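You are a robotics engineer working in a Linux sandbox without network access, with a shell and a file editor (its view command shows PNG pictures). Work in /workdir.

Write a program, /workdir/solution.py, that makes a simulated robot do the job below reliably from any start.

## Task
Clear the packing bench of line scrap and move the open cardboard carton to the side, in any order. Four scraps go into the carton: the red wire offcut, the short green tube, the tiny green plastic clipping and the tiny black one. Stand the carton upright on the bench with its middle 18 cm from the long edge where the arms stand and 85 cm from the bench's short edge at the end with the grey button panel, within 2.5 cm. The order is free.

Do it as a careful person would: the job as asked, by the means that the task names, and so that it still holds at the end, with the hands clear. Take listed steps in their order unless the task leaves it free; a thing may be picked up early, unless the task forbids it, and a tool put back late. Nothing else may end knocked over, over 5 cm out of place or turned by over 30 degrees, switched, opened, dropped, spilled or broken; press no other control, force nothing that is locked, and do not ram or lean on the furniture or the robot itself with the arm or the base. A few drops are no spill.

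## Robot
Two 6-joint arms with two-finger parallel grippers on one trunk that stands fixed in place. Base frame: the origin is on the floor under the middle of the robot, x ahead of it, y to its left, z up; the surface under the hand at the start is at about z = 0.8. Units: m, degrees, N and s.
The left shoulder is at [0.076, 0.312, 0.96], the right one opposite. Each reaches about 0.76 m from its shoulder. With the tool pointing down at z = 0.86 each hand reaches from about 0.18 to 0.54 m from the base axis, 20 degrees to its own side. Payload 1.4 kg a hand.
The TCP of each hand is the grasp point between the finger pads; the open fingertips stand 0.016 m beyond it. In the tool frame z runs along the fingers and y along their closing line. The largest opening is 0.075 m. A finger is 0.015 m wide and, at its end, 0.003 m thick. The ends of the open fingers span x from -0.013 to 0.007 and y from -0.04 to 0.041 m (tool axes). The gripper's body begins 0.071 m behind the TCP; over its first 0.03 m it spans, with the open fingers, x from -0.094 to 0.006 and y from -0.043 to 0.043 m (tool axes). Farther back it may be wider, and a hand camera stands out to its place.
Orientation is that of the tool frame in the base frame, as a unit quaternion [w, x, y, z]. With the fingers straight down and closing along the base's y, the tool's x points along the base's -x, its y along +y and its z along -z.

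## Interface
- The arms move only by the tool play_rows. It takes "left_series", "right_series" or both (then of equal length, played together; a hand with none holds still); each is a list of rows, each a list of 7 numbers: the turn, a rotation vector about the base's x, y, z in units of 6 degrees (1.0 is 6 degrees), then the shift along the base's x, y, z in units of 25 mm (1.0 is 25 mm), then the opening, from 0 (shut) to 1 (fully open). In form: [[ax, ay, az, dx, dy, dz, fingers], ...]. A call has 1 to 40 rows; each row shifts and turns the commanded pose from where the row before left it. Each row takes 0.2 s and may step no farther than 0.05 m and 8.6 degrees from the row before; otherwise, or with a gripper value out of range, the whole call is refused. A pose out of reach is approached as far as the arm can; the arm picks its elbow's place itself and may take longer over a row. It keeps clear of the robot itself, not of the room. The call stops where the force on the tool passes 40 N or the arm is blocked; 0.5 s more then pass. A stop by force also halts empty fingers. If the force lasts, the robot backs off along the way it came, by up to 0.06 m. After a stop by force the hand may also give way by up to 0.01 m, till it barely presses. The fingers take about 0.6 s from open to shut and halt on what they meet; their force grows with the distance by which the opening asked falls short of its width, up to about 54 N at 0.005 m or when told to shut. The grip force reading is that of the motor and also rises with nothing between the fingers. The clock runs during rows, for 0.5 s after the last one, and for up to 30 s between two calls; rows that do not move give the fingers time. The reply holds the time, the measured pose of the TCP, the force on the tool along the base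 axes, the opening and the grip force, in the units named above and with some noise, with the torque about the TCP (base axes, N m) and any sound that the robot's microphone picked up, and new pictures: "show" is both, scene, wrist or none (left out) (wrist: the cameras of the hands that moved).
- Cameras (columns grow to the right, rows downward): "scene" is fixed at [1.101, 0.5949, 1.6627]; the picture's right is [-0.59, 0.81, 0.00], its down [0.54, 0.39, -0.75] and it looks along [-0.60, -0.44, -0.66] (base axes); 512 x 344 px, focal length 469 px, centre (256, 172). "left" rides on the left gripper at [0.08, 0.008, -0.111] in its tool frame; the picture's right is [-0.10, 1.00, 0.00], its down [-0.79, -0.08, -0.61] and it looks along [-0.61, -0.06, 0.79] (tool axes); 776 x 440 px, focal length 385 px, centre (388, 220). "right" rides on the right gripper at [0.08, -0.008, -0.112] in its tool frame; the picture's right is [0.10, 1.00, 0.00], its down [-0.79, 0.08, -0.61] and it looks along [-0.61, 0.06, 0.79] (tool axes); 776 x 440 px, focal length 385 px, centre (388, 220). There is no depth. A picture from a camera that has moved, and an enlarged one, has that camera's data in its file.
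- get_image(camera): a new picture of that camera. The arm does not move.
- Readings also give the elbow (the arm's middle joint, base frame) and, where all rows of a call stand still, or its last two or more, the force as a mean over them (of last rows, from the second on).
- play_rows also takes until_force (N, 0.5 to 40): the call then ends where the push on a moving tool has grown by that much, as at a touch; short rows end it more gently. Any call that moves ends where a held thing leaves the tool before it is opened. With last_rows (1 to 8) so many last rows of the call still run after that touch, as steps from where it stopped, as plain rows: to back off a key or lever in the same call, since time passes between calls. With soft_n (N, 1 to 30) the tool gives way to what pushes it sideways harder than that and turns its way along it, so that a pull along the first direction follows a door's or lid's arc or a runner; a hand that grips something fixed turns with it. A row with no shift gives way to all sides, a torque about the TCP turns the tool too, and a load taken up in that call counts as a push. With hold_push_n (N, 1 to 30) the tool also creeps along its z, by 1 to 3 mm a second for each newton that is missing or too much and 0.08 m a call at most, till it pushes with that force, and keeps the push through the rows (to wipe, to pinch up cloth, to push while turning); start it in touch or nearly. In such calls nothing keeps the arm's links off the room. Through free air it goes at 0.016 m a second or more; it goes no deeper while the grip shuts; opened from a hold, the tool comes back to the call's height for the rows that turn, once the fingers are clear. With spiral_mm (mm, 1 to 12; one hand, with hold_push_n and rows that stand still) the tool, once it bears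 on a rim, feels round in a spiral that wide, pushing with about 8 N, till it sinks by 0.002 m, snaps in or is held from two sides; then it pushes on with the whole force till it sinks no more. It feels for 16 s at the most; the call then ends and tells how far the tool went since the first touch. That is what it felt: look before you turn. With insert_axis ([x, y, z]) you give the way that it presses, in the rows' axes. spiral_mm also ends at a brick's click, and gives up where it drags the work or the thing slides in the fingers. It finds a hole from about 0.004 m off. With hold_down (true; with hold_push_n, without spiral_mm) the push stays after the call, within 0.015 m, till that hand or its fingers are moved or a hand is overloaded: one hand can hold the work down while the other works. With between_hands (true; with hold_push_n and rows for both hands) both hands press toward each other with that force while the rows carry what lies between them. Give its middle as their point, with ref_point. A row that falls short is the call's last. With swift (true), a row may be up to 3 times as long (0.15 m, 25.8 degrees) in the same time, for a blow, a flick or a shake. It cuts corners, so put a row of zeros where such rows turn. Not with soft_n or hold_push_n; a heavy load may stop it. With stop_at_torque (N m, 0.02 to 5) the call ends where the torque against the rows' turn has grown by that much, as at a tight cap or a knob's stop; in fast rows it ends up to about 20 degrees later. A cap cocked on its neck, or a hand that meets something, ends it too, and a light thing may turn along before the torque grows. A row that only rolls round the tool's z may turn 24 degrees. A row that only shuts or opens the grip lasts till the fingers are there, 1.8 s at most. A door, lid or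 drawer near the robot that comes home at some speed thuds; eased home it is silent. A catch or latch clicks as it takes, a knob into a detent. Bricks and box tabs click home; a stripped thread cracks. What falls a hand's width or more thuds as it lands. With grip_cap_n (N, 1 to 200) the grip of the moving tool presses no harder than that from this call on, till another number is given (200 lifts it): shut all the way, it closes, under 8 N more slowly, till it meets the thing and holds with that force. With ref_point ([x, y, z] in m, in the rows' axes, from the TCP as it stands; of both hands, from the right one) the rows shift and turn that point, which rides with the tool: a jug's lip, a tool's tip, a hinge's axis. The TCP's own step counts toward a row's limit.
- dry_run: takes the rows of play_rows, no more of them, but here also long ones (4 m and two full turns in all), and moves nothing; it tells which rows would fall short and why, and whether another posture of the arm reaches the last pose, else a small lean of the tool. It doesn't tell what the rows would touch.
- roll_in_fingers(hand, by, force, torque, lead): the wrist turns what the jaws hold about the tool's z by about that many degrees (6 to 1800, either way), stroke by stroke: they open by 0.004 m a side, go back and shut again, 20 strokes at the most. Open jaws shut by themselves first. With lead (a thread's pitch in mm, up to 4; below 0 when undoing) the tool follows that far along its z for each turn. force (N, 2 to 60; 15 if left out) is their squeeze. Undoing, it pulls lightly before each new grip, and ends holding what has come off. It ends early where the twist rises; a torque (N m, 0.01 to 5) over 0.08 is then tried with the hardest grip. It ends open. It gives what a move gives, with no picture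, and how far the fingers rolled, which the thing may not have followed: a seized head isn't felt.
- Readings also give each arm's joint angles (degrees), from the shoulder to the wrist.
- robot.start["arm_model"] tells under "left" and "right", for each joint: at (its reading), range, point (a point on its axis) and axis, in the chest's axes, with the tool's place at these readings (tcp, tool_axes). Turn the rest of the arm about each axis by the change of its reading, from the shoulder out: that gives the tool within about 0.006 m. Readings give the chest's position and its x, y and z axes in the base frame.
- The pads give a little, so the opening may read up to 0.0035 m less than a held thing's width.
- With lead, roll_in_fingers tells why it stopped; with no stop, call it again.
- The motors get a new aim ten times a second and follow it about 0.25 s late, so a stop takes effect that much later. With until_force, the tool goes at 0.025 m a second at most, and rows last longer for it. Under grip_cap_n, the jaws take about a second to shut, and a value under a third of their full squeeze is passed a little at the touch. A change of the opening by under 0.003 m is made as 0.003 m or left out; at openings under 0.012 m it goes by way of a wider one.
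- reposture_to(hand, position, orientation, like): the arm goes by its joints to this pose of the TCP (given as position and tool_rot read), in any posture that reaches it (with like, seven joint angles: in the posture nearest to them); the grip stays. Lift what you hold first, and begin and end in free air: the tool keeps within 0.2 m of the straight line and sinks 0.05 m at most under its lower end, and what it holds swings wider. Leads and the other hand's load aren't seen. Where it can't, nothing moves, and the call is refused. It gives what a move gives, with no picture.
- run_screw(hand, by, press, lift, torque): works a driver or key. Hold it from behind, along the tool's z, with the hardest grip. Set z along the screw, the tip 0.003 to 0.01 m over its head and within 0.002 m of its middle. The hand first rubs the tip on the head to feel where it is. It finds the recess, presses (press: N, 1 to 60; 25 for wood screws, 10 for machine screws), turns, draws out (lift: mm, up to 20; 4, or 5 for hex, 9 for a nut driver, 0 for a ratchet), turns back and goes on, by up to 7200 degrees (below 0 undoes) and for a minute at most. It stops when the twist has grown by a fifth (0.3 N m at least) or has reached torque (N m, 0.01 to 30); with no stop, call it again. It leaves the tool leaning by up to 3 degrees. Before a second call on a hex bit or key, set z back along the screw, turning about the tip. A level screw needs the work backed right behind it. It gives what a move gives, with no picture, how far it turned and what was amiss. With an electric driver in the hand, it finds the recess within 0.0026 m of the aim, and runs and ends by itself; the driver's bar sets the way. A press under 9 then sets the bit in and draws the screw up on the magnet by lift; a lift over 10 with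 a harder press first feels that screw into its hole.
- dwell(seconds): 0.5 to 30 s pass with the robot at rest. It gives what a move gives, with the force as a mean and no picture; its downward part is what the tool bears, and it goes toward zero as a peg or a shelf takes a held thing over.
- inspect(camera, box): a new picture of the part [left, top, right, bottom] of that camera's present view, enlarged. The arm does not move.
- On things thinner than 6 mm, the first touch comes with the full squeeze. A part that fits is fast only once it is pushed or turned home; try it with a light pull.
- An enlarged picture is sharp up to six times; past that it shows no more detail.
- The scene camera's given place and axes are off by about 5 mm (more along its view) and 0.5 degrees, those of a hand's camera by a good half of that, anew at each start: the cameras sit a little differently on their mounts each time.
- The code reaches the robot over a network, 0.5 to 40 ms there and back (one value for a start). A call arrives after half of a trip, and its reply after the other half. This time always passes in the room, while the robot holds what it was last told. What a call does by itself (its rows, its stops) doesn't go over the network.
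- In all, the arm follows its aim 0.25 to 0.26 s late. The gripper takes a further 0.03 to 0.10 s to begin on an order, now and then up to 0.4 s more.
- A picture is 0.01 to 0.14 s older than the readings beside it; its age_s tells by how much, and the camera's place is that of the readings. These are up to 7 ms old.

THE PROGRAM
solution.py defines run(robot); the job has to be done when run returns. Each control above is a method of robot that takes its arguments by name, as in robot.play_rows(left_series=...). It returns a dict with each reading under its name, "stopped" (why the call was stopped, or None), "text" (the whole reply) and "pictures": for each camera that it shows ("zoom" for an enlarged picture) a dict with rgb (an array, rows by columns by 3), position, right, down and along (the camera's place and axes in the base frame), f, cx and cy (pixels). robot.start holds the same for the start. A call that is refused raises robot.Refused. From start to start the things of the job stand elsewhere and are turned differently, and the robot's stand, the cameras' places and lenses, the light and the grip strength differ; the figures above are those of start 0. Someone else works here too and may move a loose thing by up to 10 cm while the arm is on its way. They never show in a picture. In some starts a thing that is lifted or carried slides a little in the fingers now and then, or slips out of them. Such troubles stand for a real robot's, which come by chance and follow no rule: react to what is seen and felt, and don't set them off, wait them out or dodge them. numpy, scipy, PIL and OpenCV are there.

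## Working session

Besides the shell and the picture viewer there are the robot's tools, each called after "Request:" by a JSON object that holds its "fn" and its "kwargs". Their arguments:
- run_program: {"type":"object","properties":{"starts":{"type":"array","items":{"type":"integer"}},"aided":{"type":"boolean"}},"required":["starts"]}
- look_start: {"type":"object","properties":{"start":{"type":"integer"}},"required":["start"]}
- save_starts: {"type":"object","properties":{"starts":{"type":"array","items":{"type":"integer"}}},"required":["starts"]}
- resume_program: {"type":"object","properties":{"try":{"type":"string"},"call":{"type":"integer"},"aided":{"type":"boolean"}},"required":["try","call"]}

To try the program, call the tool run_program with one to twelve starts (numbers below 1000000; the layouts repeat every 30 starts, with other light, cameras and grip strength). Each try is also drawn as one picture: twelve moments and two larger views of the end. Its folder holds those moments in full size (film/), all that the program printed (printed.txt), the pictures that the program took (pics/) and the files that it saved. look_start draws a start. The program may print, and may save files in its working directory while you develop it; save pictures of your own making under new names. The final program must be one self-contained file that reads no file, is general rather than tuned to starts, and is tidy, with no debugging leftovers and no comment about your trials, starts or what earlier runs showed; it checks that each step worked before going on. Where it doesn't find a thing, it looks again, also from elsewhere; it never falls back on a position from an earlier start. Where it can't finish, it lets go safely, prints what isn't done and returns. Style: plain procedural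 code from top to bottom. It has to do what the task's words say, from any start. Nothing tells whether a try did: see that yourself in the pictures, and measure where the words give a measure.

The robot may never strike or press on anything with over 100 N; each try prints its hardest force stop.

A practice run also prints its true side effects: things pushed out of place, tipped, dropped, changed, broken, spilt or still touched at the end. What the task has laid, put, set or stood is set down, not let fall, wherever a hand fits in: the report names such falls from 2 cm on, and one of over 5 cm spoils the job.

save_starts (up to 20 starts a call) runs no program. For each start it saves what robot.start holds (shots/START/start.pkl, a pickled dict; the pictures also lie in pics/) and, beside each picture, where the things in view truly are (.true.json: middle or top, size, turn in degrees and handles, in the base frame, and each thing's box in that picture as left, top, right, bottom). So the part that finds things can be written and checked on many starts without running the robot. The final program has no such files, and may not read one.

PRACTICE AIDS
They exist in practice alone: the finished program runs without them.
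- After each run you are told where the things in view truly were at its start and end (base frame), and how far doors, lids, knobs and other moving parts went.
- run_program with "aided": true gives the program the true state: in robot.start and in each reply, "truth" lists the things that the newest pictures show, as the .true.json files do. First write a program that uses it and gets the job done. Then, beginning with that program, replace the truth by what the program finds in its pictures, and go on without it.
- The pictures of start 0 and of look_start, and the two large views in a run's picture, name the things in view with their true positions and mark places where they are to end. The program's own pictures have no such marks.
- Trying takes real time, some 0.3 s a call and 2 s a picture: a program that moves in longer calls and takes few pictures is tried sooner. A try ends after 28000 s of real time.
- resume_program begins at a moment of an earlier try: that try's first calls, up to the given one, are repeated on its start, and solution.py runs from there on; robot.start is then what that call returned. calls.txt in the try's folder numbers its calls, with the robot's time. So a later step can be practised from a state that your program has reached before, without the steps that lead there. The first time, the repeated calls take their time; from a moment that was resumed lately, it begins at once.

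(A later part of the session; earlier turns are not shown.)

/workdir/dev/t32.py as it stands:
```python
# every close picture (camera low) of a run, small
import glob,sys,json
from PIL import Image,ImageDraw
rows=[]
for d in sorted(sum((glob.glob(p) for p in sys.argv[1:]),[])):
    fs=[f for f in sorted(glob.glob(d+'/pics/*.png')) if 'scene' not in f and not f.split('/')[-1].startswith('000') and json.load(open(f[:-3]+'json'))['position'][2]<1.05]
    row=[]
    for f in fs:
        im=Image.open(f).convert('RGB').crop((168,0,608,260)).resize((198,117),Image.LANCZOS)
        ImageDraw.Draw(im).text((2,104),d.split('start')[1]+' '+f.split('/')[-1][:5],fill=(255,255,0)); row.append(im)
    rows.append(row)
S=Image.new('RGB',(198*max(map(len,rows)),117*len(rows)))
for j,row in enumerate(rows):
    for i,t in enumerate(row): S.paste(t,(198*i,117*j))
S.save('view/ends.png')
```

View /workdir/view/a.png

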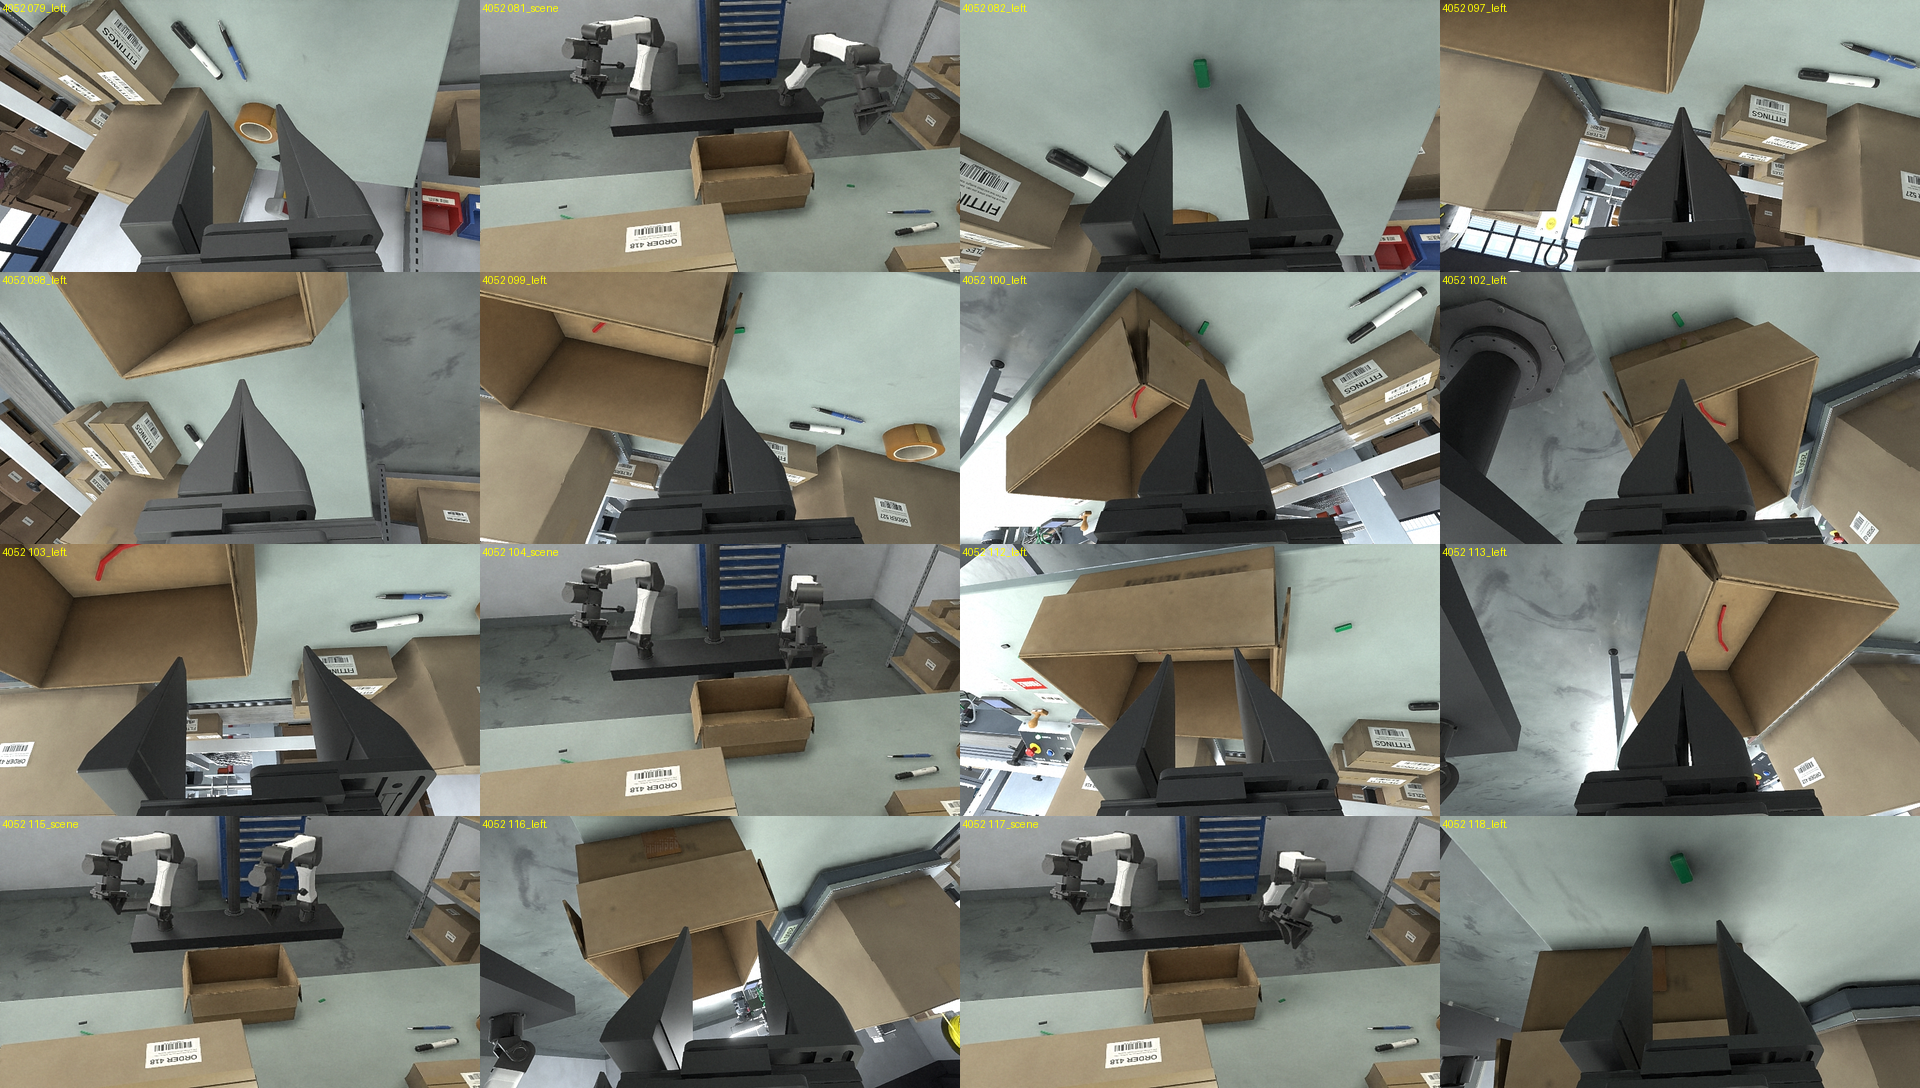

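View /workdir/view/b.png

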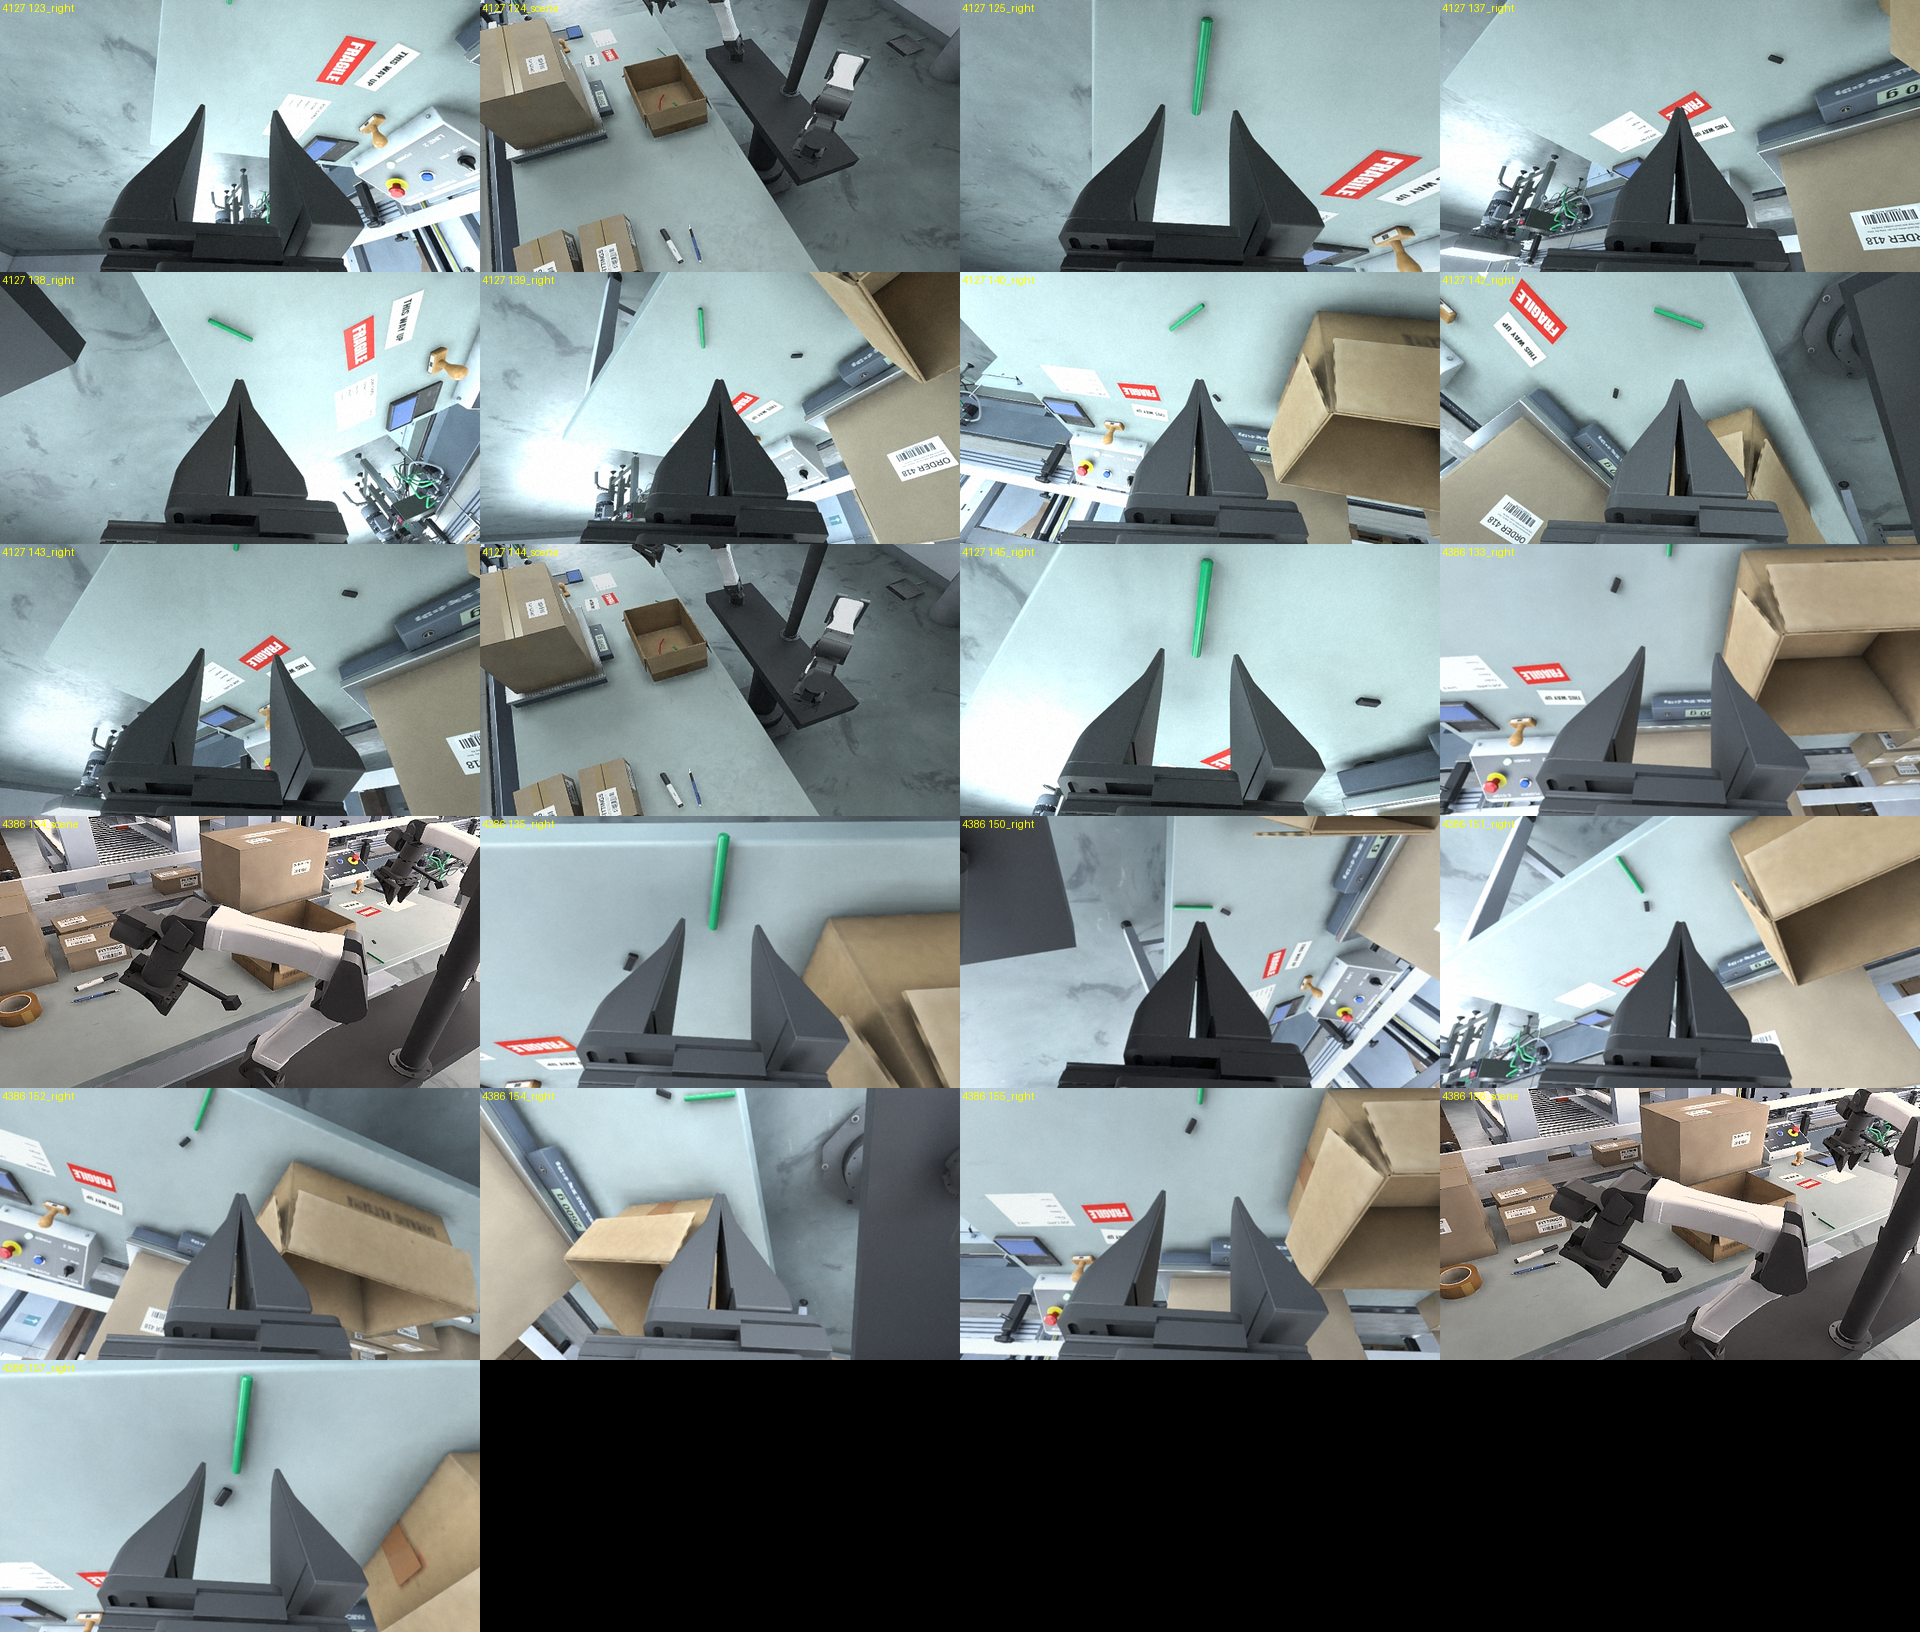

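```bash
cd /workdir && cat runs/020_start4386/pics/135_right.json; echo; sed -n 108,140p runs/020_start4386/calls.txt; ls runs/020_start4386/pics | grep png | tr '\n' ' '; grep -n get_image runs/020_start4386/calls.txt | tr '\n' ';'
```

```text
{"position": [0.2483, -0.3628, 0.9568], "right": [0.0333, 0.9981, 0.0521], "down": [0.6471, -0.0613, 0.7599], "along": [0.7617, 0.0084, -0.6479], "f": 384.6, "cx": 388.0, "cy": 220.0, "age_s": 0.044}
108 252.4 s play_rows
109 254.5 s play_rows
110 254.5 s get_image
111 257.8 s play_rows
112 259.9 s play_rows
113 260.7 s play_rows
114 261.4 s play_rows
115 262.1 s play_rows
116 262.9 s play_rows
117 263.6 s play_rows
118 264.3 s play_rows
119 265.0 s play_rows
120 265.7 s play_rows
121 268.3 s play_rows
122 269.0 s play_rows
123 270.5 s play_rows
124 274.1 s play_rows
125 277.6 s play_rows
126 280.3 s play_rows
127 282.9 s play_rows
128 285.6 s play_rows
129 292.6 s play_rows
130 292.6 s get_image
131 295.9 s play_rows
132 298.1 s play_rows
133 298.8 s play_rows
134 299.5 s play_rows
135 300.2 s play_rows
136 301.0 s play_rows
137 301.7 s play_rows
138 302.4 s play_rows
139 303.1 s play_rows
140 303.9 s play_rows
000_left.png 000_right.png 000_scene.png 004_scene.png 006_left.png 008_left.png 009_left.png 010_left.png 012_left.png 013_left.png 015_left.png 016_left.png 017_left.png 019_left.png 020_left.png 022_left.png 023_left.png 025_right.png 026_right.png 028_right.png 029_right.png 030_right.png 032_right.png 033_right.png 035_right.png 036_right.png 037_right.png 039_right.png 040_right.png 042_right.png 043_scene.png 044_left.png 046_scene.png 047_left.png 048_left.png 050_scene.png 052_left.png 067_left.png 068_scene.png 080_left.png 083_left.png 084_scene.png 085_left.png 086_left.png 087_scene.png 089_left.png 104_left.png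 105_scene.png 117_left.png 119_left.png 121_scene.png 129_left.png 130_left.png 131_scene.png 133_right.png 134_scene.png 135_right.png 150_right.png 151_right.png 152_right.png 154_right.png 155_right.png 156_scene.png 157_right.png 170_right.png 171_scene.png 172_right.png 173_right.png 174_scene.png 187_right.png 190_right.png 191_scene.png 192_right.png 193_right.png 194_scene.png 196_right.png 209_right.png 210_scene.png 211_right.png 212_right.png 213_scene.png 225_right.png 227_right.png 229_right.png 230_scene.png 231_right.png 232_scene.png 233_right.png 234_right.png 235_scene.png 242_right.png 243_right.png 245_scene.png 247_scene.png 3:3 7.1 s get_image;31:31 82.9 s get_image;33:33 108.4 s get_image;36:36 114.8 s get_image;51:51 143.3 s get_image;65:65 166.2 s get_image;68:68 172.7 s get_image;84:84 197.5 s get_image;98:98 221.4 s get_image;107:107 247.8 s get_image;110:110 254.5 s get_image;130:130 292.6 s get_image;144:144 313.9 s get_image;147:147 320.4 s get_image;163:163 346.8 s get_image;166:166 352.9 s get_image;181:181 378.1 s get_image;184:184 384.4 s get_image;200:200 410.4 s get_image;202:202 413.5 s get_image;205:205 418.7 s get_image;214:214 442.5 s get_image;216:216 446.2 s get_image;
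```

```bash
cd /workdir && cat > solution.py <<'E'
def run(robot):
    r = robot.get_image(camera="right")
    print(robot.start.get("right_position"), robot.start.get("right_contact_force"), robot.start.get("right_gripper_width"))
E
```

```text
(no output)
```

Request:
{"fn": "resume_program", "kwargs": {"try": "020_start4386", "call": 112}}

```text
start 4386: the program ran to its end; ended at 260 s after 1 calls; force stops 0; side effects: none; picture: runs/021_start4386/film.png
truly, at the start (base frame, m): red wire offcut middle [0.456, 0.474, 0.804], turned -90.0 degrees; open cardboard box middle [0.511, 0.151, 0.89], turned -90.0 degrees; plastic clipping middle [0.583, 0.508, 0.803], turned 166.0 degrees; packing bench top [0.73, 0.025, 0.8], turned -90.0 degrees; green tube offcut middle [0.354, -0.358, 0.804], turned 175.0 degrees; plastic clipping middle [0.437, -0.444, 0.803], turned -29.0 degrees; pen middle [0.63, 0.5, 0.805], turned -96.0 degrees; packing tape roll middle [0.66, 0.7, 0.824], turned -90.0 degrees; marker pen middle [0.7, 0.48, 0.809], turned -82.0 degrees; shipping label middle [0.64, -0.64, 0.801], turned -85.0 degrees
truly, at the end (base frame, m): red wire offcut middle [0.458, -0.105, 0.81], turned 98.0 degrees; open cardboard box middle [0.496, -0.104, 0.89], turned -89.0 degrees; plastic clipping middle [0.531, -0.131, 0.809], turned 109.0 degrees; green tube offcut middle [0.364, -0.424, 0.804], turned 172.0 degrees; shipping label middle [0.64, -0.64, 0.801], turned -85.0 degrees
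[0.3506, -0.3611, 0.8323] [0.4, -0.8, 2.1] 0.0424
```

```bash
cd /workdir && cp final_v2.py solution.py && ls runs/021_start4386/pics | tail -4; python3 - <<'E'
import glob
from PIL import Image
f=sorted(glob.glob('runs/021_start4386/pics/*right.png'))[-1]
S=Image.new('RGB',(1552,440)); S.paste(Image.open('runs/020_start4386/pics/135_right.png'),(0,0)); S.paste(Image.open(f),(776,0)); S.save('view/a.png'); print(f)
E
```

```text
142_right.json
142_right.png
runs/021_start4386/pics/142_right.png
```

View /workdir/view/a.png

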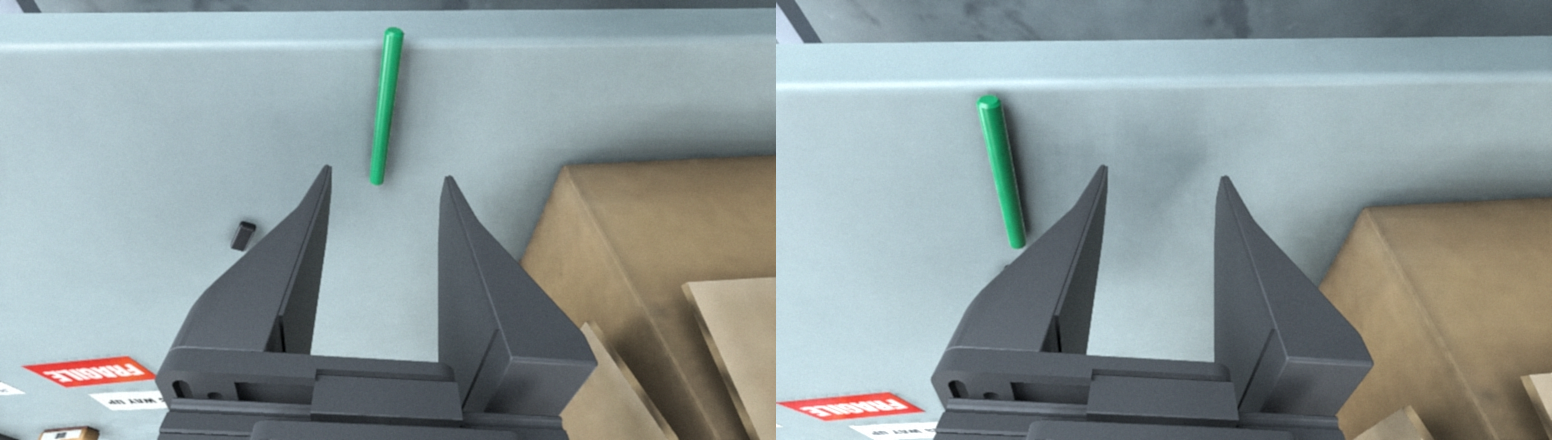

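```bash
cd /workdir && cat src/*.py | cmp - solution.py && cmp solution.py runs/020_start4015/solution.py && echo same
```

```text
same
```

Request:
{"fn": "run_program", "kwargs": {"starts": [5010,5043,5074,5105,5137,5169,5201,5232,5264,5295,5328,5359]}}

```text
start 5010: the program ran to its end; ended at 388 s after 187 calls; force stops 0; side effects: none; picture: runs/022_start5010/film.png
truly, at the start (base frame, m): red wire offcut middle [0.358, 0.513, 0.804], turned 116.0 degrees; open cardboard box middle [0.618, 0.147, 0.89], turned -90.0 degrees; plastic clipping middle [0.616, 0.347, 0.803], turned 68.0 degrees; packing bench top [0.73, 0.025, 0.8], turned -90.0 degrees; green tube offcut middle [0.523, -0.526, 0.804], turned 110.0 degrees; pen middle [0.63, 0.5, 0.805], turned -96.0 degrees; shipping label middle [0.64, -0.64, 0.801], turned -85.0 degrees
truly, at the end (base frame, m): red wire offcut middle [0.481, -0.182, 0.81], turned 92.0 degrees; open cardboard box middle [0.489, -0.153, 0.89], turned -90.0 degrees; plastic clipping middle [0.529, -0.126, 0.809], turned 58.0 degrees; packing bench top [0.73, 0.025, 0.8], turned -90.0 degrees
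truly, parts that move: barcode scanner trigger turns from 0 (shut) to 12 (open) degrees: -0 at the start, -0 to -0 on the way, -0 at the end; tare key slides from 0 (shut) to 2 (open) mm: -0 at the start, -0 to -0 on the way, -0 at the end
Done: the four scraps lie in the carton, and the carton stands at its place.

start 5043: the program ran to its end; ended at 395 s after 189 calls; force stops 0; side effects: none; picture: runs/022_start5043/film.png
truly, at the start (base frame, m): red wire offcut middle [0.534, 0.415, 0.804], turned -107.0 degrees; open cardboard box middle [0.574, 0.02, 0.89], turned -90.0 degrees; plastic clipping middle [0.558, 0.298, 0.803], turned -48.0 degrees; packing bench top [0.73, -0.025, 0.8], turned -90.0 degrees; green tube offcut middle [0.365, -0.553, 0.804], turned 60.0 degrees; plastic clipping middle [0.485, -0.459, 0.803], turned 143.0 degrees; pen middle [0.63, 0.45, 0.805], turned -96.0 degrees; packing tape roll middle [0.66, 0.65, 0.824], turned -90.0 degrees; marker pen middle [0.7, 0.43, 0.809], turned -82.0 degrees
truly, at the end (base frame, m): red wire offcut middle [0.519, -0.216, 0.81], turned 129.0 degrees; open cardboard box middle [0.497, -0.198, 0.89], turned -90.0 degrees; plastic clipping middle [0.538, -0.164, 0.809], turned 59.0 degrees; packing bench top [0.73, -0.025, 0.8], turned -90.0 degrees; green tube offcut middle [0.467, -0.187, 0.81], turned -101.0 degrees; plastic clipping middle [0.54, -0.223, 0.809], turned 117.0 degrees
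truly, parts that move: barcode scanner trigger turns from 0 (shut) to 12 (open) degrees: -0 at the start, -0 to -0 on the way, -0 at the end; tare key slides from 0 (shut) to 2 (open) mm: -0 at the start, -0 to -0 on the way, -0 at the end
Done: the four scraps lie in the carton, and the carton stands at its place.

start 5074: the program ran to its end; ended at 365 s after 177 calls; force stops 0; side effects: none; picture: runs/022_start5074/film.png
truly, at the start (base frame, m): red wire offcut middle [0.397, 0.414, 0.804], turned -29.0 degrees; open cardboard box middle [0.611, 0.209, 0.89], turned -90.0 degrees; plastic clipping middle [0.524, 0.488, 0.803], turned -38.0 degrees; packing bench top [0.73, 0.075, 0.8], turned -90.0 degrees; green tube offcut middle [0.38, -0.309, 0.804], turned -16.0 degrees; pen middle [0.63, 0.55, 0.805], turned -96.0 degrees; shipping label middle [0.64, -0.59, 0.801], turned -85.0 degrees; packing tape roll middle [0.66, 0.75, 0.824], turned -90.0 degrees; marker pen middle [0.7, 0.53, 0.809], turned -82.0 degrees; shipping label middle [0.73, -0.58, 0.801], turned -94.0 degrees
truly, at the end (base frame, m): red wire offcut middle [0.508, -0.127, 0.81], turned -82.0 degrees; open cardboard box middle [0.495, -0.103, 0.89], turned -89.0 degrees; plastic clipping middle [0.533, -0.076, 0.809], turned 60.0 degrees; packing bench top [0.73, 0.075, 0.8], turned -90.0 degrees
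truly, parts that move: barcode scanner trigger turns from 0 (shut) to 12 (open) degrees: -0 at the start, -0 to -0 on the way, -0 at the end; tare key slides from 0 (shut) to 2 (open) mm: -0 at the start, -0 to -0 on the way, -0 at the end
Done: the four scraps lie in the carton, and the carton stands at its place.

start 5105: the program ran to its end; ended at 349 s after 170 calls; force stops 0; side effects: none; picture: runs/022_start5105/film.png
truly, at the start (base frame, m): red wire offcut middle [0.38, 0.352, 0.804], turned -22.0 degrees; open cardboard box middle [0.567, -0.053, 0.89], turned -90.0 degrees; plastic clipping middle [0.533, 0.263, 0.803], turned 157.0 degrees; packing bench top [0.73, -0.025, 0.8], turned -90.0 degrees; green tube offcut middle [0.561, -0.478, 0.804], turned 103.0 degrees; plastic clipping middle [0.535, -0.558, 0.803], turned 37.0 degrees; tare key middle [0.745, -0.425, 0.85], slid to -0.0 (shut 0.0, open 0.002)
truly, at the end (base frame, m): red wire offcut middle [0.512, -0.218, 0.81], turned -86.0 degrees; open cardboard box middle [0.496, -0.195, 0.89], turned -89.0 degrees; plastic clipping middle [0.536, -0.188, 0.809], turned 101.0 degrees; packing bench top [0.73, -0.025, 0.8], turned -90.0 degrees; green tube offcut middle [0.47, -0.188, 0.81], turned -103.0 degrees
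truly, parts that move: tare key slides from 0 (shut) to 2 (open) mm: -0 at the start, -0 to -0 on the way, -0 at the end; barcode scanner trigger turns from 0 (shut) to 12 (open) degrees: -0 at the start, -0 to -0 on the way, -0 at the end
Done: the four scraps lie in the carton, and the carton stands at its place.

start 5137: the program ran to its end; ended at 317 s after 161 calls; force stops 0; side effects: none; picture: runs/022_start5137/film.png
truly, at the start (base frame, m): red wire offcut middle [0.407, 0.509, 0.804], turned 4.0 degrees; open cardboard box middle [0.578, 0.194, 0.89], turned -90.0 degrees; plastic clipping middle [0.575, 0.464, 0.803], turned 174.0 degrees; packing bench top [0.73, 0.075, 0.8], turned -90.0 degrees; green tube offcut middle [0.369, -0.34, 0.804], turned 142.0 degrees; plastic clipping middle [0.484, -0.408, 0.803], turned -62.0 degrees; shipping label middle [0.64, -0.59, 0.801], turned -85.0 degrees; pen middle [0.63, 0.55, 0.805], turned -96.0 degrees; shipping label middle [0.73, -0.58, 0.801], turned -94.0 degrees
truly, at the end (base frame, m): red wire offcut middle [0.55, -0.102, 0.81], turned -113.0 degrees; open cardboard box middle [0.501, -0.103, 0.89], turned -89.0 degrees; plastic clipping middle [0.511, -0.076, 0.809], turned -97.0 degrees; packing bench top [0.73, 0.075, 0.8], turned -90.0 degrees; green tube offcut middle [0.473, -0.129, 0.81], turned 105.0 degrees; plastic clipping middle [0.472, -0.045, 0.809], turned 84.0 degrees
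truly, parts that move: barcode scanner trigger turns from 0 (shut) to 12 (open) degrees: -0 at the start, -0 to -0 on the way, -0 at the end; tare key slides from 0 (shut) to 2 (open) mm: -0 at the start, -0 to -0 on the way, -0 at the end
Done: the four scraps lie in the carton, and the carton stands at its place.

start 5169: the program ran to its end; ended at 333 s after 170 calls; force stops 0; side effects: none; picture: runs/022_start5169/film.png
truly, at the start (base frame, m): red wire offcut middle [0.535, 0.487, 0.804], turned 160.0 degrees; open cardboard box middle [0.472, -0.056, 0.89], turned -90.0 degrees; plastic clipping middle [0.547, 0.377, 0.803], turned 45.0 degrees; packing bench top [0.78, -0.025, 0.8], turned -90.0 degrees; green tube offcut middle [0.514, -0.504, 0.804], turned 108.0 degrees; pen middle [0.68, 0.45, 0.805], turned -96.0 degrees; marker pen middle [0.75, 0.43, 0.809], turned -82.0 degrees
truly, at the end (base frame, m): red wire offcut middle [0.55, -0.219, 0.81], turned 77.0 degrees; open cardboard box middle [0.557, -0.193, 0.89], turned -90.0 degrees; plastic clipping middle [0.591, -0.165, 0.809], turned 54.0 degrees; packing bench top [0.78, -0.025, 0.8], turned -90.0 degrees
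truly, parts that move: barcode scanner trigger turns from 0 (shut) to 12 (open) degrees: -0 at the start, -0 to -0 on the way, -0 at the end; tare key slides from 0 (shut) to 2 (open) mm: -0 at the start, -0 to -0 on the way, -0 at the end
Done: the four scraps lie in the carton, and the carton stands at its place.

start 5201: the program ran to its end; ended at 368 s after 179 calls; force stops 0; side effects: none; picture: runs/022_start5201/film.png
truly, at the start (base frame, m): red wire offcut middle [0.404, 0.457, 0.804], turned -115.0 degrees; open cardboard box middle [0.452, 0.114, 0.89], turned -90.0 degrees; plastic clipping middle [0.509, 0.408, 0.803], turned 52.0 degrees; packing bench top [0.73, 0.025, 0.8], turned -90.0 degrees; green tube offcut middle [0.464, -0.542, 0.804], turned -161.0 degrees; plastic clipping middle [0.544, -0.386, 0.803], turned 22.0 degrees; pen middle [0.63, 0.5, 0.805], turned -96.0 degrees; packing tape roll middle [0.66, 0.7, 0.824], turned -90.0 degrees; shipping label middle [0.64, -0.64, 0.801], turned -85.0 degrees
truly, at the end (base frame, m): red wire offcut middle [0.477, -0.149, 0.81], turned -109.0 degrees; open cardboard box middle [0.496, -0.148, 0.89], turned -90.0 degrees; plastic clipping middle [0.505, -0.181, 0.809], turned -75.0 degrees; plastic clipping middle [0.503, -0.12, 0.809], turned 74.0 degrees
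truly, parts that move: barcode scanner trigger turns from 0 (shut) to 12 (open) degrees: -0 at the start, -0 to -0 on the way, -0 at the end; tare key slides from 0 (shut) to 2 (open) mm: -0 at the start, -0 to -0 on the way, -0 at the end
Done: the four scraps lie in the carton, and the carton stands at its place.

start 5232: the program ran to its end; ended at 354 s after 175 calls; force stops 0; side effects: none; picture: runs/022_start5232/film.png
truly, at the start (base frame, m): red wire offcut middle [0.504, 0.264, 0.804], turned -115.0 degrees; open cardboard box middle [0.571, -0.016, 0.89], turned -90.0 degrees; plastic clipping middle [0.502, 0.411, 0.803], turned 37.0 degrees; green tube offcut middle [0.511, -0.454, 0.804], turned 110.0 degrees; pen middle [0.63, 0.45, 0.805], turned -96.0 degrees; marker pen middle [0.7, 0.43, 0.809], turned -82.0 degrees; packing tape roll middle [0.66, 0.65, 0.824], turned -90.0 degrees
truly, at the end (base frame, m): red wire offcut middle [0.513, -0.235, 0.81], turned -81.0 degrees; open cardboard box middle [0.498, -0.204, 0.89], turned -90.0 degrees; plastic clipping middle [0.537, -0.203, 0.809], turned -73.0 degrees; plastic clipping middle [0.468, -0.116, 0.809], turned -83.0 degrees
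truly, parts that move: barcode scanner trigger turns from 0 (shut) to 12 (open) degrees: -0 at the start, -0 to -0 on the way, -0 at the end; tare key slides from 0 (shut) to 2 (open) mm: -0 at the start, -0 to -0 on the way, -0 at the end
Done: the four scraps lie in the carton, and the carton stands at its place.

start 5264: the program ran to its end; ended at 338 s after 170 calls; force stops 0; side effects: none; picture: runs/022_start5264/film.png
truly, at the start (base frame, m): red wire offcut middle [0.403, 0.359, 0.804], turned -2.0 degrees; open cardboard box middle [0.53, 0.019, 0.89], turned -90.0 degrees; plastic clipping middle [0.487, 0.514, 0.803], turned 179.0 degrees; green tube offcut middle [0.406, -0.361, 0.804], turned 11.0 degrees; plastic clipping middle [0.528, -0.544, 0.803], turned -9.0 degrees; pen middle [0.63, 0.5, 0.805], turned -96.0 degrees; marker pen middle [0.7, 0.48, 0.809], turned -82.0 degrees; shipping label middle [0.64, -0.64, 0.801], turned -85.0 degrees
truly, at the end (base frame, m): red wire offcut middle [0.528, -0.128, 0.81], turned 60.0 degrees; open cardboard box middle [0.495, -0.156, 0.89], turned -89.0 degrees; plastic clipping middle [0.47, -0.129, 0.809], turned -110.0 degrees; green tube offcut middle [0.473, -0.182, 0.81], turned -71.0 degrees
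truly, parts that move: barcode scanner trigger turns from 0 (shut) to 12 (open) degrees: -0 at the start, -0 to -0 on the way, -0 at the end; tare key slides from 0 (shut) to 2 (open) mm: -0 at the start, -0 to -0 on the way, -0 at the end
Done: the four scraps lie in the carton, and the carton stands at its place.

start 5295: the program ran to its end; ended at 357 s after 170 calls; force stops 0; side effects: none; picture: runs/022_start5295/film.png
truly, at the start (base frame, m): red wire offcut middle [0.407, 0.41, 0.804], turned 155.0 degrees; open cardboard box middle [0.504, 0.105, 0.89], turned -90.0 degrees; plastic clipping middle [0.522, 0.393, 0.803], turned -130.0 degrees; green tube offcut middle [0.324, -0.473, 0.804], turned -151.0 degrees; plastic clipping middle [0.418, -0.41, 0.803], turned -96.0 degrees; pen middle [0.58, 0.45, 0.805], turned -96.0 degrees; marker pen middle [0.65, 0.43, 0.809], turned -82.0 degrees; packing tape roll middle [0.61, 0.65, 0.824], turned -90.0 degrees; small cardboard box middle [0.82, 0.38, 0.845], turned -93.0 degrees
truly, at the end (base frame, m): red wire offcut middle [0.431, -0.179, 0.81], turned -108.0 degrees; open cardboard box middle [0.449, -0.2, 0.89], turned -90.0 degrees; plastic clipping middle [0.488, -0.227, 0.809], turned 97.0 degrees; green tube offcut middle [0.456, -0.171, 0.81], turned -121.0 degrees; plastic clipping middle [0.489, -0.168, 0.809], turned 76.0 degrees
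truly, parts that move: barcode scanner trigger turns from 0 (shut) to 12 (open) degrees: -0 at the start, -0 to -0 on the way, -0 at the end; tare key slides from 0 (shut) to 2 (open) mm: -0 at the start, -0 to -0 on the way, -0 at the end
Done: the four scraps lie in the carton, and the carton stands at its place.

start 5328: the program ran to its end; ended at 366 s after 181 calls; force stops 0; side effects: none; picture: runs/022_start5328/film.png
truly, at the start (base frame, m): red wire offcut middle [0.392, 0.536, 0.804], turned 174.0 degrees; open cardboard box middle [0.438, 0.067, 0.89], turned -90.0 degrees; packing bench top [0.73, 0.075, 0.8], turned -90.0 degrees; green tube offcut middle [0.436, -0.442, 0.804], turned -5.0 degrees; plastic clipping middle [0.498, -0.493, 0.803], turned 2.0 degrees; pen middle [0.63, 0.55, 0.805], turned -96.0 degrees; marker pen middle [0.7, 0.53, 0.809], turned -82.0 degrees; shipping label middle [0.64, -0.59, 0.801], turned -85.0 degrees; packing tape roll middle [0.66, 0.75, 0.824], turned -90.0 degrees; shipping label middle [0.73, -0.58, 0.801], turned -94.0 degrees
truly, at the end (base frame, m): red wire offcut middle [0.494, -0.1, 0.81], turned 63.0 degrees; open cardboard box middle [0.498, -0.107, 0.89], turned -90.0 degrees; plastic clipping middle [0.535, -0.133, 0.809], turned 71.0 degrees; packing bench top [0.73, 0.075, 0.8], turned -90.0 degrees; green tube offcut middle [0.469, -0.075, 0.81], turned 84.0 degrees; plastic clipping middle [0.534, -0.075, 0.809], turned 81.0 degrees
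truly, parts that move: barcode scanner trigger turns from 0 (shut) to 12 (open) degrees: -0 at the start, -0 to -0 on the way, -0 at the end; tare key slides from 0 (shut) to 2 (open) mm: -0 at the start, -0 to -0 on the way, -0 at the end
Done: the four scraps lie in the carton, and the carton stands at its place.

start 5359: the program ran to its end; ended at 388 s after 192 calls; force stops 0; side effects: none; picture: runs/022_start5359/film.png
truly, at the start (base frame, m): red wire offcut middle [0.445, 0.459, 0.804], turned -136.0 degrees; open cardboard box middle [0.419, 0.021, 0.89], turned -90.0 degrees; plastic clipping middle [0.462, 0.318, 0.803], turned 77.0 degrees; packing bench top [0.73, 0.025, 0.8], turned -90.0 degrees; green tube offcut middle [0.421, -0.5, 0.804], turned 91.0 degrees; pen middle [0.63, 0.5, 0.805], turned -96.0 degrees; marker pen middle [0.7, 0.48, 0.809], turned -82.0 degrees; packing tape roll middle [0.66, 0.7, 0.824], turned -90.0 degrees; shipping label middle [0.64, -0.64, 0.801], turned -85.0 degrees
truly, at the end (base frame, m): red wire offcut middle [0.493, -0.18, 0.81], turned 97.0 degrees; open cardboard box middle [0.492, -0.155, 0.89], turned -90.0 degrees; plastic clipping middle [0.53, -0.16, 0.809], turned 60.0 degrees; packing bench top [0.73, 0.025, 0.8], turned -90.0 degrees; green tube offcut middle [0.46, -0.15, 0.81], turned -103.0 degrees
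truly, parts that move: barcode scanner trigger turns from 0 (shut) to 12 (open) degrees: -0 at the start, -0 to -0 on the way, -0 at the end; tare key slides from 0 (shut) to 2 (open) mm: -0 at the start, -0 to -0 on the way, -0 at the end
Done: the four scraps lie in the carton, and the carton stands at its place.
```

```bash
cd /workdir && python3 dev/t32.py 'runs/022*' && python3 -c "
from PIL import Image
print(Image.open('view/ends.png').size)"
```

```text
(1782, 1404)
```

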